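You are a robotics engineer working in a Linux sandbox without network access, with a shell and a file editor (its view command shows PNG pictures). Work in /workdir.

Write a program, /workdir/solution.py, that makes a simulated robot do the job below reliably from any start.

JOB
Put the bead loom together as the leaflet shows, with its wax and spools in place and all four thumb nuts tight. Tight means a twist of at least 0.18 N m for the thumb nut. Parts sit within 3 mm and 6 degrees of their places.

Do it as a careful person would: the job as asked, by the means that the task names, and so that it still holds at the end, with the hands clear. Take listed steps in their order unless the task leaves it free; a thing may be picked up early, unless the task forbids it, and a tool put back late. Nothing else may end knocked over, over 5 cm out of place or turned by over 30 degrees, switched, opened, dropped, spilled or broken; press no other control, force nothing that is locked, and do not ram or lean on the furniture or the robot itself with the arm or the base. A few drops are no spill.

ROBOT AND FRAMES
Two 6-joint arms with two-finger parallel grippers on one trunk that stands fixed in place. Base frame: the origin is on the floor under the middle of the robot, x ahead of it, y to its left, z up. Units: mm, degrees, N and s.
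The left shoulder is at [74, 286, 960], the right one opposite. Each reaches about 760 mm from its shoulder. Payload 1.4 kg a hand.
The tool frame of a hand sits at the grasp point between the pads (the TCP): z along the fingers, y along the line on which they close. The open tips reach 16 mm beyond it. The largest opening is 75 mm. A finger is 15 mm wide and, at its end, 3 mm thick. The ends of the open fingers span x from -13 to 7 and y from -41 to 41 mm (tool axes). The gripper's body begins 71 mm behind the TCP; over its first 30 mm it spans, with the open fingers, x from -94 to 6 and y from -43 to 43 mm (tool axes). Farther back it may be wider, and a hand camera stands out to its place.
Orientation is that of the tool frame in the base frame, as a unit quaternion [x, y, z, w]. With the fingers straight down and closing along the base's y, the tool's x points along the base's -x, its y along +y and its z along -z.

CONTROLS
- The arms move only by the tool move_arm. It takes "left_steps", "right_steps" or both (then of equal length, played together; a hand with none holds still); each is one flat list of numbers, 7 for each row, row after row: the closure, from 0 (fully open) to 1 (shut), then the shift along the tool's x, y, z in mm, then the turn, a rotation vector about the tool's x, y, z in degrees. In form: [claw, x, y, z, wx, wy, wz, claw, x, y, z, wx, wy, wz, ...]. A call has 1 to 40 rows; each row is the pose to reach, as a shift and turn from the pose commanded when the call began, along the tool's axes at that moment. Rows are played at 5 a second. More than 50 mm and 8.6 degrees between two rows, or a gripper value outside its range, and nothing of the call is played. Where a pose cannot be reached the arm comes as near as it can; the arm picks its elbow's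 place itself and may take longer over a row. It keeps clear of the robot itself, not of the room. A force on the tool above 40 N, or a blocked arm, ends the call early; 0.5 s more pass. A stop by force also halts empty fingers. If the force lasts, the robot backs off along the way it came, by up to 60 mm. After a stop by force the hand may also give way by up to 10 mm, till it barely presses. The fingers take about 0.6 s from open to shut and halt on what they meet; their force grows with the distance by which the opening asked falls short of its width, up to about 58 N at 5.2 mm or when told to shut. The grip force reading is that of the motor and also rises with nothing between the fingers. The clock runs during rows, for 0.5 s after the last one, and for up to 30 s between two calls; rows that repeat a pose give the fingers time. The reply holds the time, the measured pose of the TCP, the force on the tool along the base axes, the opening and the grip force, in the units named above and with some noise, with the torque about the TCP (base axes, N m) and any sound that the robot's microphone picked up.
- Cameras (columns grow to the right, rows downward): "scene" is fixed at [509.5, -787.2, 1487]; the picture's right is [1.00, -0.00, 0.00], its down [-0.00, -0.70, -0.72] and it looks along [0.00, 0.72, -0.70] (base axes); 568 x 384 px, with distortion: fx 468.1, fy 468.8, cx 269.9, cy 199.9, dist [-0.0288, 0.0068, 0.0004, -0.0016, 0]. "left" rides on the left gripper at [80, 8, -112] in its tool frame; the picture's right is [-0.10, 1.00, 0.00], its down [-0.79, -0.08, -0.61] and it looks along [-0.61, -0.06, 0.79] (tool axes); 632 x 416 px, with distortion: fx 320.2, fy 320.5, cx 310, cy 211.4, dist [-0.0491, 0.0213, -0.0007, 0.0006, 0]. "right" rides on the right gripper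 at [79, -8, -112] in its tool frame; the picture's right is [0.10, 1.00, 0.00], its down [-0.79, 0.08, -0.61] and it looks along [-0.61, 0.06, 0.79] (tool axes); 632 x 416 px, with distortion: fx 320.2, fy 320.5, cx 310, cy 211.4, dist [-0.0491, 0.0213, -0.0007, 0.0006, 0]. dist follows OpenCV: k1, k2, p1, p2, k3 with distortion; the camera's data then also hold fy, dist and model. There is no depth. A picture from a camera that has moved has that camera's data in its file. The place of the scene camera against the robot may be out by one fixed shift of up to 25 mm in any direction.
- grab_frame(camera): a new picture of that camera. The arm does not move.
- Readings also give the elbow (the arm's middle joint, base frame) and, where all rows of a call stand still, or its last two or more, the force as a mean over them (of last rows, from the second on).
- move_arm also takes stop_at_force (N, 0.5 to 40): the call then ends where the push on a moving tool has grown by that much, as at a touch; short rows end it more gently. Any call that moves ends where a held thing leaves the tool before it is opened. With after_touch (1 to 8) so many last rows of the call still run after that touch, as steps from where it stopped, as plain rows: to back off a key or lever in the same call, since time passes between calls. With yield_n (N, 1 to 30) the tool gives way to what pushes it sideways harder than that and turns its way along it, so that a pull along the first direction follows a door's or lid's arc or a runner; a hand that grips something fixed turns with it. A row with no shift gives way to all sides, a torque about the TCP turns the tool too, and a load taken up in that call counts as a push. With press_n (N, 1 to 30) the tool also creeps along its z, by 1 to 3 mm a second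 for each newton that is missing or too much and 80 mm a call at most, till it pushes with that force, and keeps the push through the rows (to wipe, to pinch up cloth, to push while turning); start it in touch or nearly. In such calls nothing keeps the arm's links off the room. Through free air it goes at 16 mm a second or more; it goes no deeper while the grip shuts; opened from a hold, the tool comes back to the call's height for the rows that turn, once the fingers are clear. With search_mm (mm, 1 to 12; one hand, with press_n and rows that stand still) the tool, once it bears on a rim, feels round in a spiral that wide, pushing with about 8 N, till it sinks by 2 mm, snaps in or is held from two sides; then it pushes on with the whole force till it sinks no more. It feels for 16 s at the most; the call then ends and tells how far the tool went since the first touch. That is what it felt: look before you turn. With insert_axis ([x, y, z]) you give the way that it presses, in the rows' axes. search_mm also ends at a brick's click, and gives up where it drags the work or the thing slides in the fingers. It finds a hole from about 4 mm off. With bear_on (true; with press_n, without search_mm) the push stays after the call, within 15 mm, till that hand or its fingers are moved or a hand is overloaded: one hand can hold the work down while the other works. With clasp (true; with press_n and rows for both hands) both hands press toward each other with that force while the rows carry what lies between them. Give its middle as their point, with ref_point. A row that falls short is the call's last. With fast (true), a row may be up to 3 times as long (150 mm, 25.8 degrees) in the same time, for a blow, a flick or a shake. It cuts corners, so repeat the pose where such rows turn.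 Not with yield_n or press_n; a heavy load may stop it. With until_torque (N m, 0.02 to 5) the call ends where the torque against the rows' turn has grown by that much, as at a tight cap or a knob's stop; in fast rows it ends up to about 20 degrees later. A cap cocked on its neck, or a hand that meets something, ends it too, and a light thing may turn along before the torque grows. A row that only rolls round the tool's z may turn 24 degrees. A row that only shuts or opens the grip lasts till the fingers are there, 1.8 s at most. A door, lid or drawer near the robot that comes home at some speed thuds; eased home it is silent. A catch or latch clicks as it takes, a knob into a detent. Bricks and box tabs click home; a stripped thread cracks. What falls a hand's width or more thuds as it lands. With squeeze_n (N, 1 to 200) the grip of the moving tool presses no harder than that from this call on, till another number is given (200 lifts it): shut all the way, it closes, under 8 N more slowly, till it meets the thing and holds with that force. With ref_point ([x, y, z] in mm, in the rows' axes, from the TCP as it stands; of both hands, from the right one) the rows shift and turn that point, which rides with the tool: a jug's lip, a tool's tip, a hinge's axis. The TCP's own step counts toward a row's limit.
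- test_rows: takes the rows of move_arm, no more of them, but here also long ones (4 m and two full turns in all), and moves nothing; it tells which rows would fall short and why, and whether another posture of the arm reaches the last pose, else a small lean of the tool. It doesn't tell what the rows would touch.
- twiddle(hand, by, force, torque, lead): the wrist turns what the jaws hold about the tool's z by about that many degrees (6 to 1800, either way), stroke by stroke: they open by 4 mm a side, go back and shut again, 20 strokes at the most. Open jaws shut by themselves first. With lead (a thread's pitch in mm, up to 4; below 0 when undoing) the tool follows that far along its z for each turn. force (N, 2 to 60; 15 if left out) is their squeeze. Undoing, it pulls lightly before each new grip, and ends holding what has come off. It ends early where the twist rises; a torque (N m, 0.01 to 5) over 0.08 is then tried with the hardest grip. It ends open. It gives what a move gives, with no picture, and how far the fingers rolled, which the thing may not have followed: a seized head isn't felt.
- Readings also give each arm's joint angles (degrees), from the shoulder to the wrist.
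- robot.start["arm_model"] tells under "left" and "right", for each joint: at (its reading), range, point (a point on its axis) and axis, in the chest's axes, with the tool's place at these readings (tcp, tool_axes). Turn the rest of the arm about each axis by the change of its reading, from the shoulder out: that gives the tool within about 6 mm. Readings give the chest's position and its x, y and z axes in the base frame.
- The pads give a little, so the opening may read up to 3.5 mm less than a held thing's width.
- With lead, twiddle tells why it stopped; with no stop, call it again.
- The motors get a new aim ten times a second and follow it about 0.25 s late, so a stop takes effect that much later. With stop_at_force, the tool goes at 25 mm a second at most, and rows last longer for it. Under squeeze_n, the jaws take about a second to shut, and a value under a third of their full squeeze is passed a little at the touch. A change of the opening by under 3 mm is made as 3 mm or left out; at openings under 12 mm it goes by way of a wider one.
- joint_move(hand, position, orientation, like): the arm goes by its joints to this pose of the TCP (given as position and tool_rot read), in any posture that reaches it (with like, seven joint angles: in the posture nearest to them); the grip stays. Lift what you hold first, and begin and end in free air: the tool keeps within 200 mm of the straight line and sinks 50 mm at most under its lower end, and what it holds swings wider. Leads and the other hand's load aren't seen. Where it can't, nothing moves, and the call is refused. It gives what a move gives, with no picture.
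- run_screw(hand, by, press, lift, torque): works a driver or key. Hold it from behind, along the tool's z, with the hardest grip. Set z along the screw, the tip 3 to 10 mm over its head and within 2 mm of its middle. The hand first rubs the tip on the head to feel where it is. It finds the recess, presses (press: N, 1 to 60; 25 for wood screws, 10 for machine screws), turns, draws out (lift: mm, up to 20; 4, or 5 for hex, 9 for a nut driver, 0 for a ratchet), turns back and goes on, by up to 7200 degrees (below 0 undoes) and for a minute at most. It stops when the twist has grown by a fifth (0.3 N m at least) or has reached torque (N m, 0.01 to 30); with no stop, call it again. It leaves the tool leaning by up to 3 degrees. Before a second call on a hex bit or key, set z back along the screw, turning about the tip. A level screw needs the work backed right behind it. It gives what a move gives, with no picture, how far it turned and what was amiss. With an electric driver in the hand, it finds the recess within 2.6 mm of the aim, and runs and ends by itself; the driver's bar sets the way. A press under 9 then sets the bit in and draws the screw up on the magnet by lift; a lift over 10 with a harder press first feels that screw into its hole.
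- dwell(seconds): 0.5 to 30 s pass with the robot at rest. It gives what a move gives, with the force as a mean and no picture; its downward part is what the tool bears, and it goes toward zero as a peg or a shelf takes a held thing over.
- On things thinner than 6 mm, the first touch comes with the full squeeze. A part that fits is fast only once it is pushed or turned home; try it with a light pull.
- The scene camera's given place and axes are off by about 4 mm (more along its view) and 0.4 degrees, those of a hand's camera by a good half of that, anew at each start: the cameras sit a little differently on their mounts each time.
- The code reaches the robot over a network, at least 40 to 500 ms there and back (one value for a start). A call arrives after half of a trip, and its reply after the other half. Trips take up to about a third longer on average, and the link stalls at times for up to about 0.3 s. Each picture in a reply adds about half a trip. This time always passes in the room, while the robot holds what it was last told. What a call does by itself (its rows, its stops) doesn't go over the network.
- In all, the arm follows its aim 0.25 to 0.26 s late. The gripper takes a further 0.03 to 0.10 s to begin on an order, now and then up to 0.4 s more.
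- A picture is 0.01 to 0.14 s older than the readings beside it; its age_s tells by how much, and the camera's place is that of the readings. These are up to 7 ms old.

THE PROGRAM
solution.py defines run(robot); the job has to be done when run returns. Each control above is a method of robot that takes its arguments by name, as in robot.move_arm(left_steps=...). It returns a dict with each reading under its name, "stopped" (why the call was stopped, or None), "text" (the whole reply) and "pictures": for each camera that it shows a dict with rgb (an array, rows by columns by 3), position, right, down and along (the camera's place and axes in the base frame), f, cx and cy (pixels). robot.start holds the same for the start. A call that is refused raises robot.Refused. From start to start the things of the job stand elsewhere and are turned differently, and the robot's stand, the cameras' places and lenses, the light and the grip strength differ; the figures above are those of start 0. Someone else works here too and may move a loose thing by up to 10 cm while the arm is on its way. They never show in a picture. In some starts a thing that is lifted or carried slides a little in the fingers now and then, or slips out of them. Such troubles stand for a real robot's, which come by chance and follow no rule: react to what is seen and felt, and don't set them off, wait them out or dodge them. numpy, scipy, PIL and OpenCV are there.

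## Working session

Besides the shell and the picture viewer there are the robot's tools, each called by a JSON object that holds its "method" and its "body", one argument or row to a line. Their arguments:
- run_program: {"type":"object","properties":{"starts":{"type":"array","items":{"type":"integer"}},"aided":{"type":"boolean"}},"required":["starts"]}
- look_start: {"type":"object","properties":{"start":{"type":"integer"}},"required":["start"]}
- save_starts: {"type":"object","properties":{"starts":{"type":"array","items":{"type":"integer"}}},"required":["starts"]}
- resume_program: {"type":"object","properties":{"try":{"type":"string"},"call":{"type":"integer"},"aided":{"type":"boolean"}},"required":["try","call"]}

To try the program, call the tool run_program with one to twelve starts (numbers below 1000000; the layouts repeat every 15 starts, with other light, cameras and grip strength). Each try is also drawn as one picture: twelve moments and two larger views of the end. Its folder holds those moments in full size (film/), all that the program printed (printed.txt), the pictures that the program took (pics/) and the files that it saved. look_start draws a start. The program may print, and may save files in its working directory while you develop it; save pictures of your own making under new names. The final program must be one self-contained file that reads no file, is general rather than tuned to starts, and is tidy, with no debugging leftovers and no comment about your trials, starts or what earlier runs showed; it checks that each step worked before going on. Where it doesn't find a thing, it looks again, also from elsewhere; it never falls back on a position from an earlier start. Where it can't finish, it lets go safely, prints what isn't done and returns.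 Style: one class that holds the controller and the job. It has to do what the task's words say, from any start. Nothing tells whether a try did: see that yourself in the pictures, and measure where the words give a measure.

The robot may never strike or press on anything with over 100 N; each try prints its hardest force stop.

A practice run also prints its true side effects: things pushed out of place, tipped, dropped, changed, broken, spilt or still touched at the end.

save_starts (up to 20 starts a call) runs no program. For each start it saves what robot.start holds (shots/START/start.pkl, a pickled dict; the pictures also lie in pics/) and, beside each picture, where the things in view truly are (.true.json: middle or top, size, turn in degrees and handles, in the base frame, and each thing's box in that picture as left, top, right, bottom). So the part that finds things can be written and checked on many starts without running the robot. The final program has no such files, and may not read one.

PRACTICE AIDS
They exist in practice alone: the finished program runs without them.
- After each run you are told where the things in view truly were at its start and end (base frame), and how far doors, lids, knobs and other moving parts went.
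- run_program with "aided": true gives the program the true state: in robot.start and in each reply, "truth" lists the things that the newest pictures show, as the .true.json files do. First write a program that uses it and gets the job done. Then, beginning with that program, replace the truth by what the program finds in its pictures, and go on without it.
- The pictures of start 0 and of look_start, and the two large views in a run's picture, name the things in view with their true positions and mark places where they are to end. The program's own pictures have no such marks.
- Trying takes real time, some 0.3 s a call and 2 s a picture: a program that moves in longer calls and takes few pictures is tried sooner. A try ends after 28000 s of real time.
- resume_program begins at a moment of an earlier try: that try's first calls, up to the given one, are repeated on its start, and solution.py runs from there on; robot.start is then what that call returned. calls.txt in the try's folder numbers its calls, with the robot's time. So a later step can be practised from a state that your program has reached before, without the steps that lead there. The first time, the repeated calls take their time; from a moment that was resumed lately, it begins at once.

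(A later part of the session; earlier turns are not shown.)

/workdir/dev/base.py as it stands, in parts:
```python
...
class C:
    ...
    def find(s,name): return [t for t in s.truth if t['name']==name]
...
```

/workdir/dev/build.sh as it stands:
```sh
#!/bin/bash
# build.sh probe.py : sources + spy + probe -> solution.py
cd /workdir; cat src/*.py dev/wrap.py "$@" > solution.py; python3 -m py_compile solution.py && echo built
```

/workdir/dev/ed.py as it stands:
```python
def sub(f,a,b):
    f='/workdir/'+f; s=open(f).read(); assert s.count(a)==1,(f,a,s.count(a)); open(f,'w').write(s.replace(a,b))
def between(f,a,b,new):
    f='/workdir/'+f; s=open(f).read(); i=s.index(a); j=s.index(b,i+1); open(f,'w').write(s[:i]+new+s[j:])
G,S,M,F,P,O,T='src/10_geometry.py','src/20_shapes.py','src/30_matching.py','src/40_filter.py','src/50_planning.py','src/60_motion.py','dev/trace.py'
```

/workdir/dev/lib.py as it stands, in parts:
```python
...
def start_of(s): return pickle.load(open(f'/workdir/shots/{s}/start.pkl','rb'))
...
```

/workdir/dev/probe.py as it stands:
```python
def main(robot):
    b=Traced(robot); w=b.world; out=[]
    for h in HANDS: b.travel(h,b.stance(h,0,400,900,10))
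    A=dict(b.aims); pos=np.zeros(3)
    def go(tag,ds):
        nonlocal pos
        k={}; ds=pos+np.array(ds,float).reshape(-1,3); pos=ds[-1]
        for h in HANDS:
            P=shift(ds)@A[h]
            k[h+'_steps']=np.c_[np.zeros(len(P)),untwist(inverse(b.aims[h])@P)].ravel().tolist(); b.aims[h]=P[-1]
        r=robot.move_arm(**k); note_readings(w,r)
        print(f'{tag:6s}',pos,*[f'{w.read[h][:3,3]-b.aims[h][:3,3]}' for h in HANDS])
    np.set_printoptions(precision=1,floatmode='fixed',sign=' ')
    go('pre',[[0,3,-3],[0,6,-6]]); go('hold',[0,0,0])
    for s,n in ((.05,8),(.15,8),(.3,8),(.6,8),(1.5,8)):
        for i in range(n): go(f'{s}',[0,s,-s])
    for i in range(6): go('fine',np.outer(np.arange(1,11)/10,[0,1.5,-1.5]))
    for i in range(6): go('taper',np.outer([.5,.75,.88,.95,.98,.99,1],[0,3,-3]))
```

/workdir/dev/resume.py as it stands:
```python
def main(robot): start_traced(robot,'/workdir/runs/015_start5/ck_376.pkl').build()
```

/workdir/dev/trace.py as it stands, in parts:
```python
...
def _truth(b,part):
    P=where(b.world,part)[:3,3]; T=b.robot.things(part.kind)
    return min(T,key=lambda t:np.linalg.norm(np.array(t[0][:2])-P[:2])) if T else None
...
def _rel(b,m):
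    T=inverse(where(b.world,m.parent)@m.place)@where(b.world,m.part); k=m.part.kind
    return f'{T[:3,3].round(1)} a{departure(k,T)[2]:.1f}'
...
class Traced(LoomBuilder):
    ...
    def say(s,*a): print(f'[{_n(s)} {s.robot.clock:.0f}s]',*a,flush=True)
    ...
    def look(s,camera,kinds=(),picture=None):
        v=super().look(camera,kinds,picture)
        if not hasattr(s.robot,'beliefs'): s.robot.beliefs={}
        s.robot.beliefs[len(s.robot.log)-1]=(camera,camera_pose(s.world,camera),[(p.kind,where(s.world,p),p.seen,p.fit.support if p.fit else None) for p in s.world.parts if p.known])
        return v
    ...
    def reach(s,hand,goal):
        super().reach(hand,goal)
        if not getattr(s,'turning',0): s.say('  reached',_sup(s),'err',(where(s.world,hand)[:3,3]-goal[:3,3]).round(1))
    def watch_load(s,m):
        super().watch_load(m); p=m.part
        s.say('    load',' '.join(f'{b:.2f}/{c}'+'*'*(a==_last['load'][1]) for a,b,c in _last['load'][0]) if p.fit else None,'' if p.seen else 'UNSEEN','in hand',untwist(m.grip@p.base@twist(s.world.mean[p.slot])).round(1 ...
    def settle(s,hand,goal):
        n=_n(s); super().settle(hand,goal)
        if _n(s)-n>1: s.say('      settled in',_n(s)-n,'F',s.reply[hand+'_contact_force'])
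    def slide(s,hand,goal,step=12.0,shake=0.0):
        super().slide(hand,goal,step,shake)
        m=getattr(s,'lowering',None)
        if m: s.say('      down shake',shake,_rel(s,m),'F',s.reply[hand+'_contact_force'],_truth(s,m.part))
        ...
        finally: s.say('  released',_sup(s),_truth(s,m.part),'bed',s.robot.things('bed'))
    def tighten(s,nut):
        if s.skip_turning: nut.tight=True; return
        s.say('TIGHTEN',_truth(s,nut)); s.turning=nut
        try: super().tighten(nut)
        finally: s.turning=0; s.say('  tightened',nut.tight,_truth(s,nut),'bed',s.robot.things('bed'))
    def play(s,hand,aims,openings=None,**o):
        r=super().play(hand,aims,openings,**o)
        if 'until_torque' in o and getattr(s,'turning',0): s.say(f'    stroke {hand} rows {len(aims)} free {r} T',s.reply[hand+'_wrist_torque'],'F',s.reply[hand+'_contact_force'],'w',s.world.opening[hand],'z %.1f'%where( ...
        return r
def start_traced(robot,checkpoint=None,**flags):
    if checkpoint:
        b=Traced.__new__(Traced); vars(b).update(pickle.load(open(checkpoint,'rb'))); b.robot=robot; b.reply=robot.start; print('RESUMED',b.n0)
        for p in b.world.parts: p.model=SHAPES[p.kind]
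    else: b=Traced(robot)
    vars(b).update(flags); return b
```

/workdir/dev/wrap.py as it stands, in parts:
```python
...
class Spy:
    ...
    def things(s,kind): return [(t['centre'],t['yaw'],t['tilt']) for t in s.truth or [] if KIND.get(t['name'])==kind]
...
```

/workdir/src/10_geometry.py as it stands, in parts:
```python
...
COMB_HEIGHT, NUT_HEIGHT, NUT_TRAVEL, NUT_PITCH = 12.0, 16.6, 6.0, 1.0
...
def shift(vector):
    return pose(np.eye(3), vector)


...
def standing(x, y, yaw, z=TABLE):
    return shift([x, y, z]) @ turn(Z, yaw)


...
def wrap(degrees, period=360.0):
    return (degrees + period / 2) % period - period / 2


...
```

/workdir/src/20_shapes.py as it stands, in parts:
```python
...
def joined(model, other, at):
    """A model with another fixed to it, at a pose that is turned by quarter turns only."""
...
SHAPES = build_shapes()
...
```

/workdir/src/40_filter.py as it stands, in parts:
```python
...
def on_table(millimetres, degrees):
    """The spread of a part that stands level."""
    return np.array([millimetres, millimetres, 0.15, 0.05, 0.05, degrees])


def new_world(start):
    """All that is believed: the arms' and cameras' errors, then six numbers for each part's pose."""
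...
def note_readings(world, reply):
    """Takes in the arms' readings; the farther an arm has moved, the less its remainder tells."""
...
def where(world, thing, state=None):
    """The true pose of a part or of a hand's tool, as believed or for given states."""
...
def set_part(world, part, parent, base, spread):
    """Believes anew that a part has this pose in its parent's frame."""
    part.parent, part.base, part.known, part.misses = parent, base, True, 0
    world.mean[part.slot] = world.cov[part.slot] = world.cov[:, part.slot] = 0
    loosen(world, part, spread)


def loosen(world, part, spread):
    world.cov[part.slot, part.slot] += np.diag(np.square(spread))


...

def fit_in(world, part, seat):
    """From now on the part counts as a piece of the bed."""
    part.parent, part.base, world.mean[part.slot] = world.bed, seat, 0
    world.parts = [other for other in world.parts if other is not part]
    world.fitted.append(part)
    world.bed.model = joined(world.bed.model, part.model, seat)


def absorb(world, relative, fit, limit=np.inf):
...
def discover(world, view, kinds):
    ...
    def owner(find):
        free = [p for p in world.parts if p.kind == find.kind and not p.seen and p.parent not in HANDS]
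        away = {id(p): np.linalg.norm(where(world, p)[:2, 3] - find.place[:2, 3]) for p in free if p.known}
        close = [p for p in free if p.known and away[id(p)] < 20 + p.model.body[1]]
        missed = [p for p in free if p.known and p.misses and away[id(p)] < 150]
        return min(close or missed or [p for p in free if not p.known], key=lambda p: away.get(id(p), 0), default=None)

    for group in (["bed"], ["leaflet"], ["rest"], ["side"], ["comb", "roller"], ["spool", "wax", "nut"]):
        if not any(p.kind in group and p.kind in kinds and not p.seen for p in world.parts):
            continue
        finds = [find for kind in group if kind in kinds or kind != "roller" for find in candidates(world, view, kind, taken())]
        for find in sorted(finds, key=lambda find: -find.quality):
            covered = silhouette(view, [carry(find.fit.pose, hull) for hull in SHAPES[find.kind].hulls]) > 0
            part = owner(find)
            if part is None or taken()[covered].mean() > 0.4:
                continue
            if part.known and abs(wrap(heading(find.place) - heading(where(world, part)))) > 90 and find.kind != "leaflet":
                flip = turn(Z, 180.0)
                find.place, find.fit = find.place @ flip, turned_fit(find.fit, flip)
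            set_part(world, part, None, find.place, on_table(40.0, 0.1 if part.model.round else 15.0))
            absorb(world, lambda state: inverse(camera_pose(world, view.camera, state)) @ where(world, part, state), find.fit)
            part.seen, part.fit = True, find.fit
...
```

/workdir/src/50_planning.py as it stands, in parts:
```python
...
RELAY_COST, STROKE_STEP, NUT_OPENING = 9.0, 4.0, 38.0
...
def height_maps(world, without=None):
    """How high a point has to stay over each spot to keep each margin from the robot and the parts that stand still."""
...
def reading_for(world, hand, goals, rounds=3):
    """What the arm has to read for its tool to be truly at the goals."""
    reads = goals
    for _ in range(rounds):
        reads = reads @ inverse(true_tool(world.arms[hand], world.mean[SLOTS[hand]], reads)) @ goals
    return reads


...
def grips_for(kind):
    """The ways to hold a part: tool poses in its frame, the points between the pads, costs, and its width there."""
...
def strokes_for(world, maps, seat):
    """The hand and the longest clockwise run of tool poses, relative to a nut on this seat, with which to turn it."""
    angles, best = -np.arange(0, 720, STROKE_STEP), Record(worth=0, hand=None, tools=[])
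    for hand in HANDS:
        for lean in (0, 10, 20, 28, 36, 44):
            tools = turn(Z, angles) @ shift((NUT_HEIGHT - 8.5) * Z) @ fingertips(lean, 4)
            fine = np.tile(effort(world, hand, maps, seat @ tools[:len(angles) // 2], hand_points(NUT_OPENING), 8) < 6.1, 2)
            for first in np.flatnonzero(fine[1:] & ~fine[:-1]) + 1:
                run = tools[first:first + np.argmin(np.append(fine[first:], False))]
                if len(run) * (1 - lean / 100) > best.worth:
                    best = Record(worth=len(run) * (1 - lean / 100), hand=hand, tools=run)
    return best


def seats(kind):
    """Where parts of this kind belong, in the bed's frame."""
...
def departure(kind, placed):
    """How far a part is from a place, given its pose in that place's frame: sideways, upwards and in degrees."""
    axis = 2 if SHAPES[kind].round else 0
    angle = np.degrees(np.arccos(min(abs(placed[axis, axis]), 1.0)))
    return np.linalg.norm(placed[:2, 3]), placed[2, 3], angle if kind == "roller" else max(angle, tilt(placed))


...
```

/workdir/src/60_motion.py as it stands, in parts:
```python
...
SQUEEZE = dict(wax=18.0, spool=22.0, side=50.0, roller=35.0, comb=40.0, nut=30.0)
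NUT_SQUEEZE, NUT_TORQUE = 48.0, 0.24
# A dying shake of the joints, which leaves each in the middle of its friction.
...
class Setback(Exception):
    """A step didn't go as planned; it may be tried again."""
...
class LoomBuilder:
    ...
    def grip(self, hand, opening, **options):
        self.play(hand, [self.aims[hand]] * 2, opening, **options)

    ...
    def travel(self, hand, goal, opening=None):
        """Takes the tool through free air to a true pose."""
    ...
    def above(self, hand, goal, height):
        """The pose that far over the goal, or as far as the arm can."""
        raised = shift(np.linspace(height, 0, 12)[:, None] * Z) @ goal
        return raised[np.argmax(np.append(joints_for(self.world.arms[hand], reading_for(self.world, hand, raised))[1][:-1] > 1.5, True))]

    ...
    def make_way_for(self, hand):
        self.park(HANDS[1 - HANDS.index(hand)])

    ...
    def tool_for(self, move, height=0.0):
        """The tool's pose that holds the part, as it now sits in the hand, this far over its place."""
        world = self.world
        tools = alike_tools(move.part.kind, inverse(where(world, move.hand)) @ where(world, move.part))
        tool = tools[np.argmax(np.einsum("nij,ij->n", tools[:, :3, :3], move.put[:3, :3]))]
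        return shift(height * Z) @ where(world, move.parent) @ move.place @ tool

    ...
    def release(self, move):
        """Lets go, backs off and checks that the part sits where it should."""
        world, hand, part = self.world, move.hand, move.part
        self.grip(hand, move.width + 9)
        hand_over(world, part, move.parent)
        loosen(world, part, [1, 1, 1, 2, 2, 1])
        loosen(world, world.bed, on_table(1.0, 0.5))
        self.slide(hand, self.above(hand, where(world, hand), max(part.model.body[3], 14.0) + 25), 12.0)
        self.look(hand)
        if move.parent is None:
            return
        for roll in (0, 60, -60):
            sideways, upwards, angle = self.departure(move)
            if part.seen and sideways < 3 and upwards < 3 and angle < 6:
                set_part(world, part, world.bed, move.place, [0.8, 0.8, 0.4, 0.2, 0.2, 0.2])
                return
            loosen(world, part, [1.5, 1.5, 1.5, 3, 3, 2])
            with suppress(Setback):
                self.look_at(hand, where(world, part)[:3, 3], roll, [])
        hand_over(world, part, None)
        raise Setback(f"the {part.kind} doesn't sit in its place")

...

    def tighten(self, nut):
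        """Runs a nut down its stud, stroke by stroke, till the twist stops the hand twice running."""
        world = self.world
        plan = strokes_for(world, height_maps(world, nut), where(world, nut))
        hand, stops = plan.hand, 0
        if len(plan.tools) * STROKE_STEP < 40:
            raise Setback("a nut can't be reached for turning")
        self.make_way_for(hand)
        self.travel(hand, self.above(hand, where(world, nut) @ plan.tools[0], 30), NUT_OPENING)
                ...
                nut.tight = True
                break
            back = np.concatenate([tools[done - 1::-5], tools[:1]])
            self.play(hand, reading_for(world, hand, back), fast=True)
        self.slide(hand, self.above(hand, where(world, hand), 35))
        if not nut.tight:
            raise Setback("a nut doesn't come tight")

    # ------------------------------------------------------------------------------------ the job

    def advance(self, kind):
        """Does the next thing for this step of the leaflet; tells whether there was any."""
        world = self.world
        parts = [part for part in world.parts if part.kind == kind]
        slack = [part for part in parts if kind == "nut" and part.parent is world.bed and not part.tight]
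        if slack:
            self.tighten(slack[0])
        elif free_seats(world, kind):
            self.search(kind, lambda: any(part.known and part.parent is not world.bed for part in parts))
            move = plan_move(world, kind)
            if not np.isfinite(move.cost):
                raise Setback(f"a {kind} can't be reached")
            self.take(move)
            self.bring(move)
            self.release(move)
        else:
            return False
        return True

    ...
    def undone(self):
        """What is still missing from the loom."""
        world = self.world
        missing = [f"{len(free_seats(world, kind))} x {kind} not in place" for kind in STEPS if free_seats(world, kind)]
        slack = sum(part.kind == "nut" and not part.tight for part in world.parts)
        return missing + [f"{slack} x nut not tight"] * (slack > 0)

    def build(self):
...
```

```bash
cd /workdir/dev && cat > /tmp/e.py <<'EOF'
from ed import *
sub(O,'''                set_part(world, part, world.bed, move.place, [0.8, 0.8, 0.4, 0.2, 0.2, 0.2])
                return
''','''                return fit_in(world, part, move.place)
''')
sub(F,'''def fit_in(world, part, seat):
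    """From now on the part counts as a piece of the bed."""
    part.parent, part.base, world.mean[part.slot] = world.bed, seat, 0
    world.parts = [other for other in world.parts if other is not part]
    world.fitted.append(part)
    world.bed.model = joined(world.bed.model, part.model, seat)
''','''def fit_in(world, part, seat):
    """From now on the part sits on the bed; unless it is a nut that has yet to be turned, it counts as a piece of it."""
    set_part(world, part, world.bed, seat, [0.6, 0.6, 0.4, 0.2, 0.2, 0.2])
    if part.kind != "nut" or part.turned:
        world.parts = [other for other in world.parts if other is not part]
        world.fitted.append(part)
        world.bed.model = joined(world.bed.model, part.model, seat)
''')
between(O,'    def tighten(self, nut):','    # ------------------------------------------------------------------------------------ the job','''    def stroke(self, hand, nut, tools, squeeze, last):
        """Grips a nut, turns it along the tool poses and swings the open fingers back.

        A running stroke ends where the twist rises; a last stroke goes on while the fingers slip.
        Tells whether the nut resisted.
        """
        world = self.world
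        loosen(world, world.bed, on_table(0.7, 0.4))
        loosen(world, nut, [0, 0, 0.3, 0, 0, 0])
        self.look(hand)
        tools = where(world, nut) @ (tools[:int(LAST_STROKE / STROKE_STEP) + 1] if last else tools)
        self.reach(hand, tools[0])
        self.grip(hand, 0.0, squeeze_n=squeeze)
        if abs(world.opening[hand] - grips_for("nut").width) > 4:
            raise Setback("the hand missed a nut")
        rows = reading_for(world, hand, shift(-1.5 * Z) @ tools[:0:-2 if last else -4][::-1])
        if last:
            self.play(hand, rows)
            resisted = self.reply[hand + "_wrist_torque"][2] > TIGHT_TORQUE
        else:
            resisted = not self.play(hand, rows, until_torque=SEATED_TORQUE, fast=True)
        done = np.argmax(np.einsum("nij,ij->n", tools[:, :3, :3], where(world, hand)[:3, :3]))
        nut.turned += done * STROKE_STEP
        nut.base[2, 3] = seats("nut")[0][2, 3] - min(nut.turned / 360 * NUT_PITCH, NUT_TRAVEL)
        back = reading_for(world, hand, tools[:done:6][::-1]) if done and not (last and resisted) else np.zeros((0, 4, 4))
        if not self.play(hand, [self.aims[hand], *back], NUT_OPENING, fast=True):
            raise Setback("the hand was stopped at a nut")
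        return resisted

    def tighten(self, nut):
        """Runs a nut down its stud and draws it tight; both the count of its turns and the twist have to show that."""
        world, full = self.world, 360 * NUT_TRAVEL / NUT_PITCH
        seat = standing(*nut.base[:2, 3], 0, seats("nut")[0][2, 3] - NUT_TRAVEL)
        plan = strokes_for(world, height_maps(world, nut), where(world, world.bed) @ seat)
        hand, resisted = plan.hand, 0
        if len(plan.tools) * STROKE_STEP < 40:
            raise Setback("a nut can't be reached for turning")
        self.make_way_for(hand)
        self.travel(hand, self.above(hand, where(world, nut) @ plan.tools[0], 30), NUT_OPENING)
        self.look(hand)
        self.settle(hand, self.above(hand, where(world, nut) @ plan.tools[0], 14))
        limit = max(nut.turned, full) + 600
        while nut.turned < limit:
            overdue = nut.turned > full + 200
            last = overdue or resisted > 0
            firm = self.stroke(hand, nut, plan.tools, 200.0 if overdue else NUT_SQUEEZE, last)
            resisted = resisted + 1 if firm else 0
            if last and firm and (nut.turned > full + 20 or resisted > 3):
                fit_in(world, nut, seat)
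                return self.slide(hand, self.above(hand, where(world, hand), 35))
        raise Setback("a nut doesn't come tight")

''')
sub(O,'NUT_SQUEEZE, NUT_TORQUE = 48.0, 0.24','NUT_SQUEEZE, SEATED_TORQUE, TIGHT_TORQUE, LAST_STROKE = 46.0, 0.24, 0.28, 56.0')
sub(O,'''        slack = [part for part in parts if kind == "nut" and part.parent is world.bed and not part.tight]''','''        slack = [part for part in parts if part.parent is world.bed]''')
sub(O,'''        slack = sum(part.kind == "nut" and not part.tight for part in world.parts)''','''        slack = sum(part.kind == "nut" for part in world.parts)''')
sub(P,'''shift((NUT_HEIGHT - 8.5) * Z)''','''shift((NUT_HEIGHT - 7.5) * Z)''')
sub(F,'''for hull in SHAPES[find.kind].hulls]) > 0
            part = owner(find)''','''for hull in SHAPES[find.kind].hulls]) > 0
            part = owner(find)''')
between(T,'    def tighten(s,nut):','def start_traced','''    def tighten(s,nut):
        if s.skip_turning: nut.turned=1; return fit_in(s.world,nut,nut.base)
        s.say('TIGHTEN',_truth(s,nut)); s.turning=nut; y0=_truth(s,nut)
        try: super().tighten(nut)
        finally:
            s.turning=0; s.look('scene'); y1=_truth(s,nut)
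            s.say('  tightened',nut.turned,y1,'PAST SEAT',wrap(y0[1]-y1[1]) if y0 else None,'bed',s.robot.things('bed'))
    def play(s,hand,aims,openings=None,**o):
        r=super().play(hand,aims,openings,**o)
        if getattr(s,'turning',0) and s.openings[hand]==0 and 'squeeze_n' not in o: s.say(f'    stroke {hand} rows {len(aims)} {"run" if o else "LAST"} free {r} T',s.reply[hand+'_wrist_torque'],'F',s.reply[hand+'_contact_force'],'w',s.world.opening[hand],'z %.1f'%where(s.world,s.turning)[2,3],s.turning.turned,_truth(s,s.turning),s.robot.things('bed'))
        return r
''')
sub(T,'''        for p in b.world.parts: p.model=SHAPES[p.kind]
''','''        w=b.world
        if not hasattr(w,'fitted'):
            w.fitted=[]
            for p in w.parts: p.turned=0.0
        for p in w.parts+w.fitted: p.model=SHAPES[p.kind]
        w.parts+=w.fitted; w.fitted=[]
        for p in list(w.parts):
            if p.parent is w.bed: fit_in(w,p,p.base)
''')
EOF
python3 /tmp/e.py 2>&1 || PYTHONPATH=. python3 /tmp/e.py; cd .. && dev/build.sh dev/trace.py dev/resume.py; cd dev; python3 -c "
from lib import *
w=new_world(start_of(0)); print(w.arms['right'].wrist, w.arms['right'].limits)"; cat lib.py | head -50
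```

```text
Traceback (most recent call last):
  File "/tmp/e.py", line 1, in <module>
    from ed import *
ModuleNotFoundError: No module named 'ed'
built
[ -43.98   -0.03 -166.32] [[-148.  173.]
 [ -88.  118.]
 [   2.  175.]
 [ -88.   88.]
 [   2.  178.]
 [-118.  118.]]
import glob,pickle,json,sys,time
exec(compile(''.join(open(f).read() for f in sorted(glob.glob('/workdir/src/*.py'))),'/workdir/solution.py','exec'))
np.set_printoptions(linewidth=200,suppress=True,precision=2)
KIND={'loom bed':'bed','thread wax':'wax','warp spool':'spool','loom side':'side','warp roller':'roller','comb bar':'comb','thumb nut':'nut','roller rest':'rest','leaflet':'leaflet'}
def true_pose(t):
    k=KIND[t['name']]; x,y,z=t['centre']
    return standing(x,y,t['yaw']+(90 if k in('comb','roller','rest') else 0), z-0.4 if k=='roller' else TABLE)
def layout(s):
    T={}
    for c in ['scene','left','right']:
        for t in json.load(open(f'/workdir/shots/{s}/pics/000_{c}.true.json'))['things']:
            T[(t['name'],tuple(t['centre']))]=t
    return [t for k,t in sorted(T.items())]
def start_of(s): return pickle.load(open(f'/workdir/shots/{s}/start.pkl','rb'))
def overlay(world,view,k=2):
    im=cv2.resize(view.rgb[:,:,::-1],None,fx=k,fy=k,interpolation=cv2.INTER_CUBIC)
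    back=inverse(camera_pose(world,view.camera)); S=[(p.model,back@where(world,p)) for p in world.parts if p.known]
    for p in world.parts:
        if not p.known: continue
        _,px,_=visible_edges(view,p.model,back@where(world,p),S)
        for u in px: cv2.circle(im,tuple(np.round(((u+.5)*k-.5)*16).astype(int)),14,(0,255,0) if p.seen else (255,0,255),-1,cv2.LINE_AA,4)
        if len(px): cv2.putText(im,p.kind+(' %.2f'%p.fit.support if p.fit else ''),tuple((px.min(0)*k).astype(int)),0,.45,(0,0,0),1,cv2.LINE_AA)
    return im
def sheet(ims,cols,sc=1,name='/workdir/v/a.png'):
    ims=[cv2.resize(i,None,fx=sc,fy=sc,interpolation=cv2.INTER_AREA) for i in ims]
    H=max(i.shape[0] for i in ims);W=max(i.shape[1] for i in ims)
    ims=[cv2.copyMakeBorder(i,0,H-i.shape[0],0,W-i.shape[1],0) for i in ims]
    while len(ims)%cols: ims.append(ims[0]*0)
    cv2.imwrite(name,np.vstack([np.hstack(ims[i:i+cols]) for i in range(0,len(ims),cols)]))
def compare(world,truth):
    """errors of known parts against the truth, after aligning on all matched parts"""
    T=[(KIND[t['name']],true_pose(t),t) for t in truth if t['name'] in KIND]; pairs=[]; extra=[]
    for p in world.parts:
        if not p.known: continue
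        P=where(world,p)
        if p.kind=='leaflet': continue
        c=[(np.linalg.norm(B[:2,3]-P[:2,3]),i) for i,(k,B,t) in enumerate(T) if k==p.kind]
        if c and min(c)[0]<45: pairs.append((p,P,T[min(c)[1]][1],min(c)[1]))
        else: extra.append((p.kind,P[:2,3].round()))
    a=np.array([complex(*P[:2,3]) for _,P,_,_ in pairs]); b=np.array([complex(*B[:2,3]) for _,_,B,_ in pairs])
    if len(a)>1:
        r=np.sum((b-b.mean())*np.conj(a-a.mean())); r/=abs(r); e=np.abs((a-a.mean())*r+b.mean()-b)
    else: e=np.zeros(len(a))
    miss=[k for i,(k,B,t) in enumerate(T) if i not in [q[3] for q in pairs] and k!='leaflet']
    return ' '.join(f'{p.kind}:{x:.1f}' for (p,*_),x in zip(pairs,e))+f' | missing {miss} extra {extra}'
```

```bash
cd /workdir/dev && cat > /tmp/e.py <<'EOF'
from ed import *
sub(O,'tools[:done:6][::-1]','tools[:done + 1:6][::-1]')
EOF
PYTHONPATH=. python3 /tmp/e.py; cat > probe.py <<'EOF'
class Probe(Traced):
    first=True
    def lower(s,m,e):
        if not s.first: return super().lower(m,e)
        s.first=False; w=s.world; h=m.hand
        for off,press in (([2.0,0,0],5),([0,-2.5,0],5),([-2,2,0],3),([0,3.5,0],8),([-1.5,-1.5,0],3)):
            s.settle(h,shift(off)@s.tool_for(m,e+7))
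            s.slide(h,shift(off)@s.tool_for(m,e-2),3.5); s.watch_load(m)
            down=(w.read[h][:3,:3].T@where(w,h)[:3,:3]@where(w,h)[:3,:3].T@-Z)
            down=where(w,h)[:3,:3].T@-Z
            t0=s.robot.clock
            r=s.robot.move_arm(**{h+'_steps':[1,0,0,0,0,0,0]*2},press_n=press,search_mm=4,insert_axis=down.tolist())
            note_readings(w,r); s.aims[h]=w.read[h]; s.reply=r
            s.say('SEARCH',off,press,'took',s.robot.clock-t0,r['stopped'],_rel(s,m),'F',r[h+'_contact_force']); s.watch_load(m); s.say(s.robot.things('bed'))
            s.slide(h,s.above(h,where(w,h),e+12-s.departure(m)[1]),6.0)
        s.settle(h,s.tool_for(m,e+10)); s.watch_load(m)
        return super().lower(m,e)
def main(robot):
    b=start_traced(robot,'/workdir/runs/015_start5/ck_376.pkl'); b.__class__=Probe; b.build()
EOF
cd .. && dev/build.sh dev/trace.py dev/probe.py
```

```text
built
```

{"method": "resume_program", "body": {
  "try": "015_start5",
  "call": 376,
  "aided": true
}}

```text
start 5: the program ran to its end; ended at 1602 s after 623 calls; force stops 0; side effects: none; picture: runs/019_start5/film.png
truly, at the start (base frame, mm): loom bed middle [470.0, -133.0, 784.0], turned -102.0 degrees; thread wax middle [609.0, -461.0, 750.0], turned -80.0 degrees; warp spool middle [348.0, -485.0, 760.0], turned 162.0 degrees; loom side middle [617.0, -28.0, 763.0], turned -87.0 degrees; warp roller middle [469.0, 175.0, 763.0], turned -87.0 degrees; comb bar middle [401.0, -360.0, 749.0], turned 109.0 degrees; warp spool middle [534.0, -549.0, 760.0], turned 95.0 degrees; loom side middle [655.0, -377.0, 763.0], turned 16.0 degrees; warp roller middle [472.0, 115.0, 763.0], turned -87.0 degrees; comb bar middle [425.0, -574.0, 749.0], turned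 -85.0 degrees; thumb nut middle [299.0, -40.0, 748.0], turned 18.0 degrees; thumb nut middle [308.0, -311.0, 748.0], turned -92.0 degrees; thumb nut middle [328.0, -423.0, 748.0], turned 82.0 degrees; thumb nut middle [316.0, -134.0, 748.0], turned 73.0 degrees; roller rest middle [470.0, 146.0, 753.0], turned -87.0 degrees
truly, at the end (base frame, mm): loom bed middle [471.0, -133.0, 784.0], turned -102.0 degrees; thread wax middle [470.0, -133.0, 768.0], turned -24.0 degrees; warp spool middle [461.0, -181.0, 778.0], turned -145.0 degrees; loom side middle [520.0, -144.0, 781.0], turned -102.0 degrees; warp roller middle [496.0, -18.0, 789.0], turned -102.0 degrees; comb bar middle [454.0, -212.0, 813.0], turned 78.0 degrees; warp spool middle [481.0, -85.0, 778.0], turned 163.0 degrees; loom side middle [422.0, -123.0, 781.0], turned 78.0 degrees; warp roller middle [447.0, -249.0, 789.0], turned -102.0 degrees; comb bar middle [489.0, -54.0, 813.0], turned -102.0 degrees; thumb nut middle [439.0, -44.0, 824.0], turned -2.0 degrees; thumb nut middle [405.0, -200.0, 824.0], turned -16.0 degrees; thumb nut middle [502.0, -222.0, 824.0], turned 119.0 degrees; thumb nut middle [536.0, -65.0, 824.0], turned 14.0 degrees
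s]     stroke right rows 9 run free True T [0.16, -0.11, 0.09] F [-14.4, -10.6, 0.2] w 25.8 z 818.5 1424.0 ([536.0, -65.0, 826.0], -80.0, 0) [([470.0, -133.0, 784.0], -102.0, 0)]
[931 1498s]   tightened 1568.0 ([536.0, -65.0, 826.0], -84.0, 0) PAST SEAT 148.0 bed [([470.0, -133.0, 784.0], -102.0, 0)]
Setback: the hand missed a nut.
[933 1503s] CHECKPOINT nut
[933 1503s] TIGHTEN ([536.0, -65.0, 826.0], -84.0, 0)
[941 1512s]   tightened 1568.0 ([536.0, -65.0, 826.0], -82.0, 0) PAST SEAT -2.0 bed [([470.0, -133.0, 784.0], -102.0, 0)]
Setback: the hand missed a nut.
[943 1517s] CHECKPOINT nut
[943 1517s] TIGHTEN ([536.0, -65.0, 826.0], -84.0, 0)
[951 1529s]     stroke right rows 9 run free True T [0.29, -0.25, 0.09] F [-13.8, -10.5, -0.4] w 25.8 z 818.1 1568.0 ([536.0, -65.0, 826.0], 133.0, 0) [([471.0, -133.0, 784.0], -102.0, 0)]
[957 1539s]     stroke right rows 9 run free True T [0.14, -0.2, 0.03] F [1.6, 1.1, -4.2] w 25.5 z 817.8 1712.0 ([536.0, -65.0, 825.0], -9.0, 0) [([470.0, -133.0, 784.0], -102.0, 0)]
[964 1550s]     stroke right rows 9 run free True T [-0.06, 0.07, 0.12] F [-11.9, -9.5, -4.2] w 25.0 z 817.5 1856.0 ([536.0, -65.0, 825.0], -150.0, 0) [([470.0, -133.0, 784.0], -102.0, 0)]
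[971 1558s]   tightened 2000.0 ([536.0, -65.0, 825.0], -148.0, 0) PAST SEAT 64.0 bed [([470.0, -133.0, 784.0], -102.0, 0)]
Setback: the hand missed a nut.
[974 1564s]       settled in 2 F [-1.4, -0.7, -0.1]
[974 1564s] CHECKPOINT nut
[974 1564s] TIGHTEN ([536.0, -65.0, 825.0], -148.0, 0)
[982 1577s]     stroke right rows 9 run free True T [0.14, -0.1, 0.15] F [-12.8, -10.1, 0.1] w 25.0 z 816.9 2000.0 ([536.0, -65.0, 824.0], 64.0, 0) [([470.0, -133.0, 784.0], -102.0, 0)]
      [612] move_arm stopped in row 3 (right hand): the torque grew by the amount asked; the commanded pose is now the measured one ['stopped in row 3 (right hand): the torque grew by the amount asked; the commanded pose is now the measured one']
[988 1585s]     stroke right rows 9 run free False T [0.13, 0.0, -0.07] F [-4.5, -1.5, -1.1] w 25.8 z 816.6 2144.0 ([536.0, -65.0, 824.0], 26.0, 0) [([471.0, -133.0, 784.0], -102.0, 0)]
[994 1592s]     stroke right rows 7 LAST free True T [-0.03, -0.09, 0.3] F [1.1, -0.3, -1.5] w 26.0 z 816.6 2180.0 ([536.0, -65.0, 824.0], 14.0, 0) [([471.0, -133.0, 784.0], -102.0, 0)]
[997 1595s]   tightened 2232.0 ([536.0, -65.0, 824.0], 14.0, 0) PAST SEAT -162.0 bed [([471.0, -133.0, 784.0], -102.0, 0)]
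[997 1595s] CHECKPOINT nut
The loom is assembled.
real time 1425 cpu 79
```

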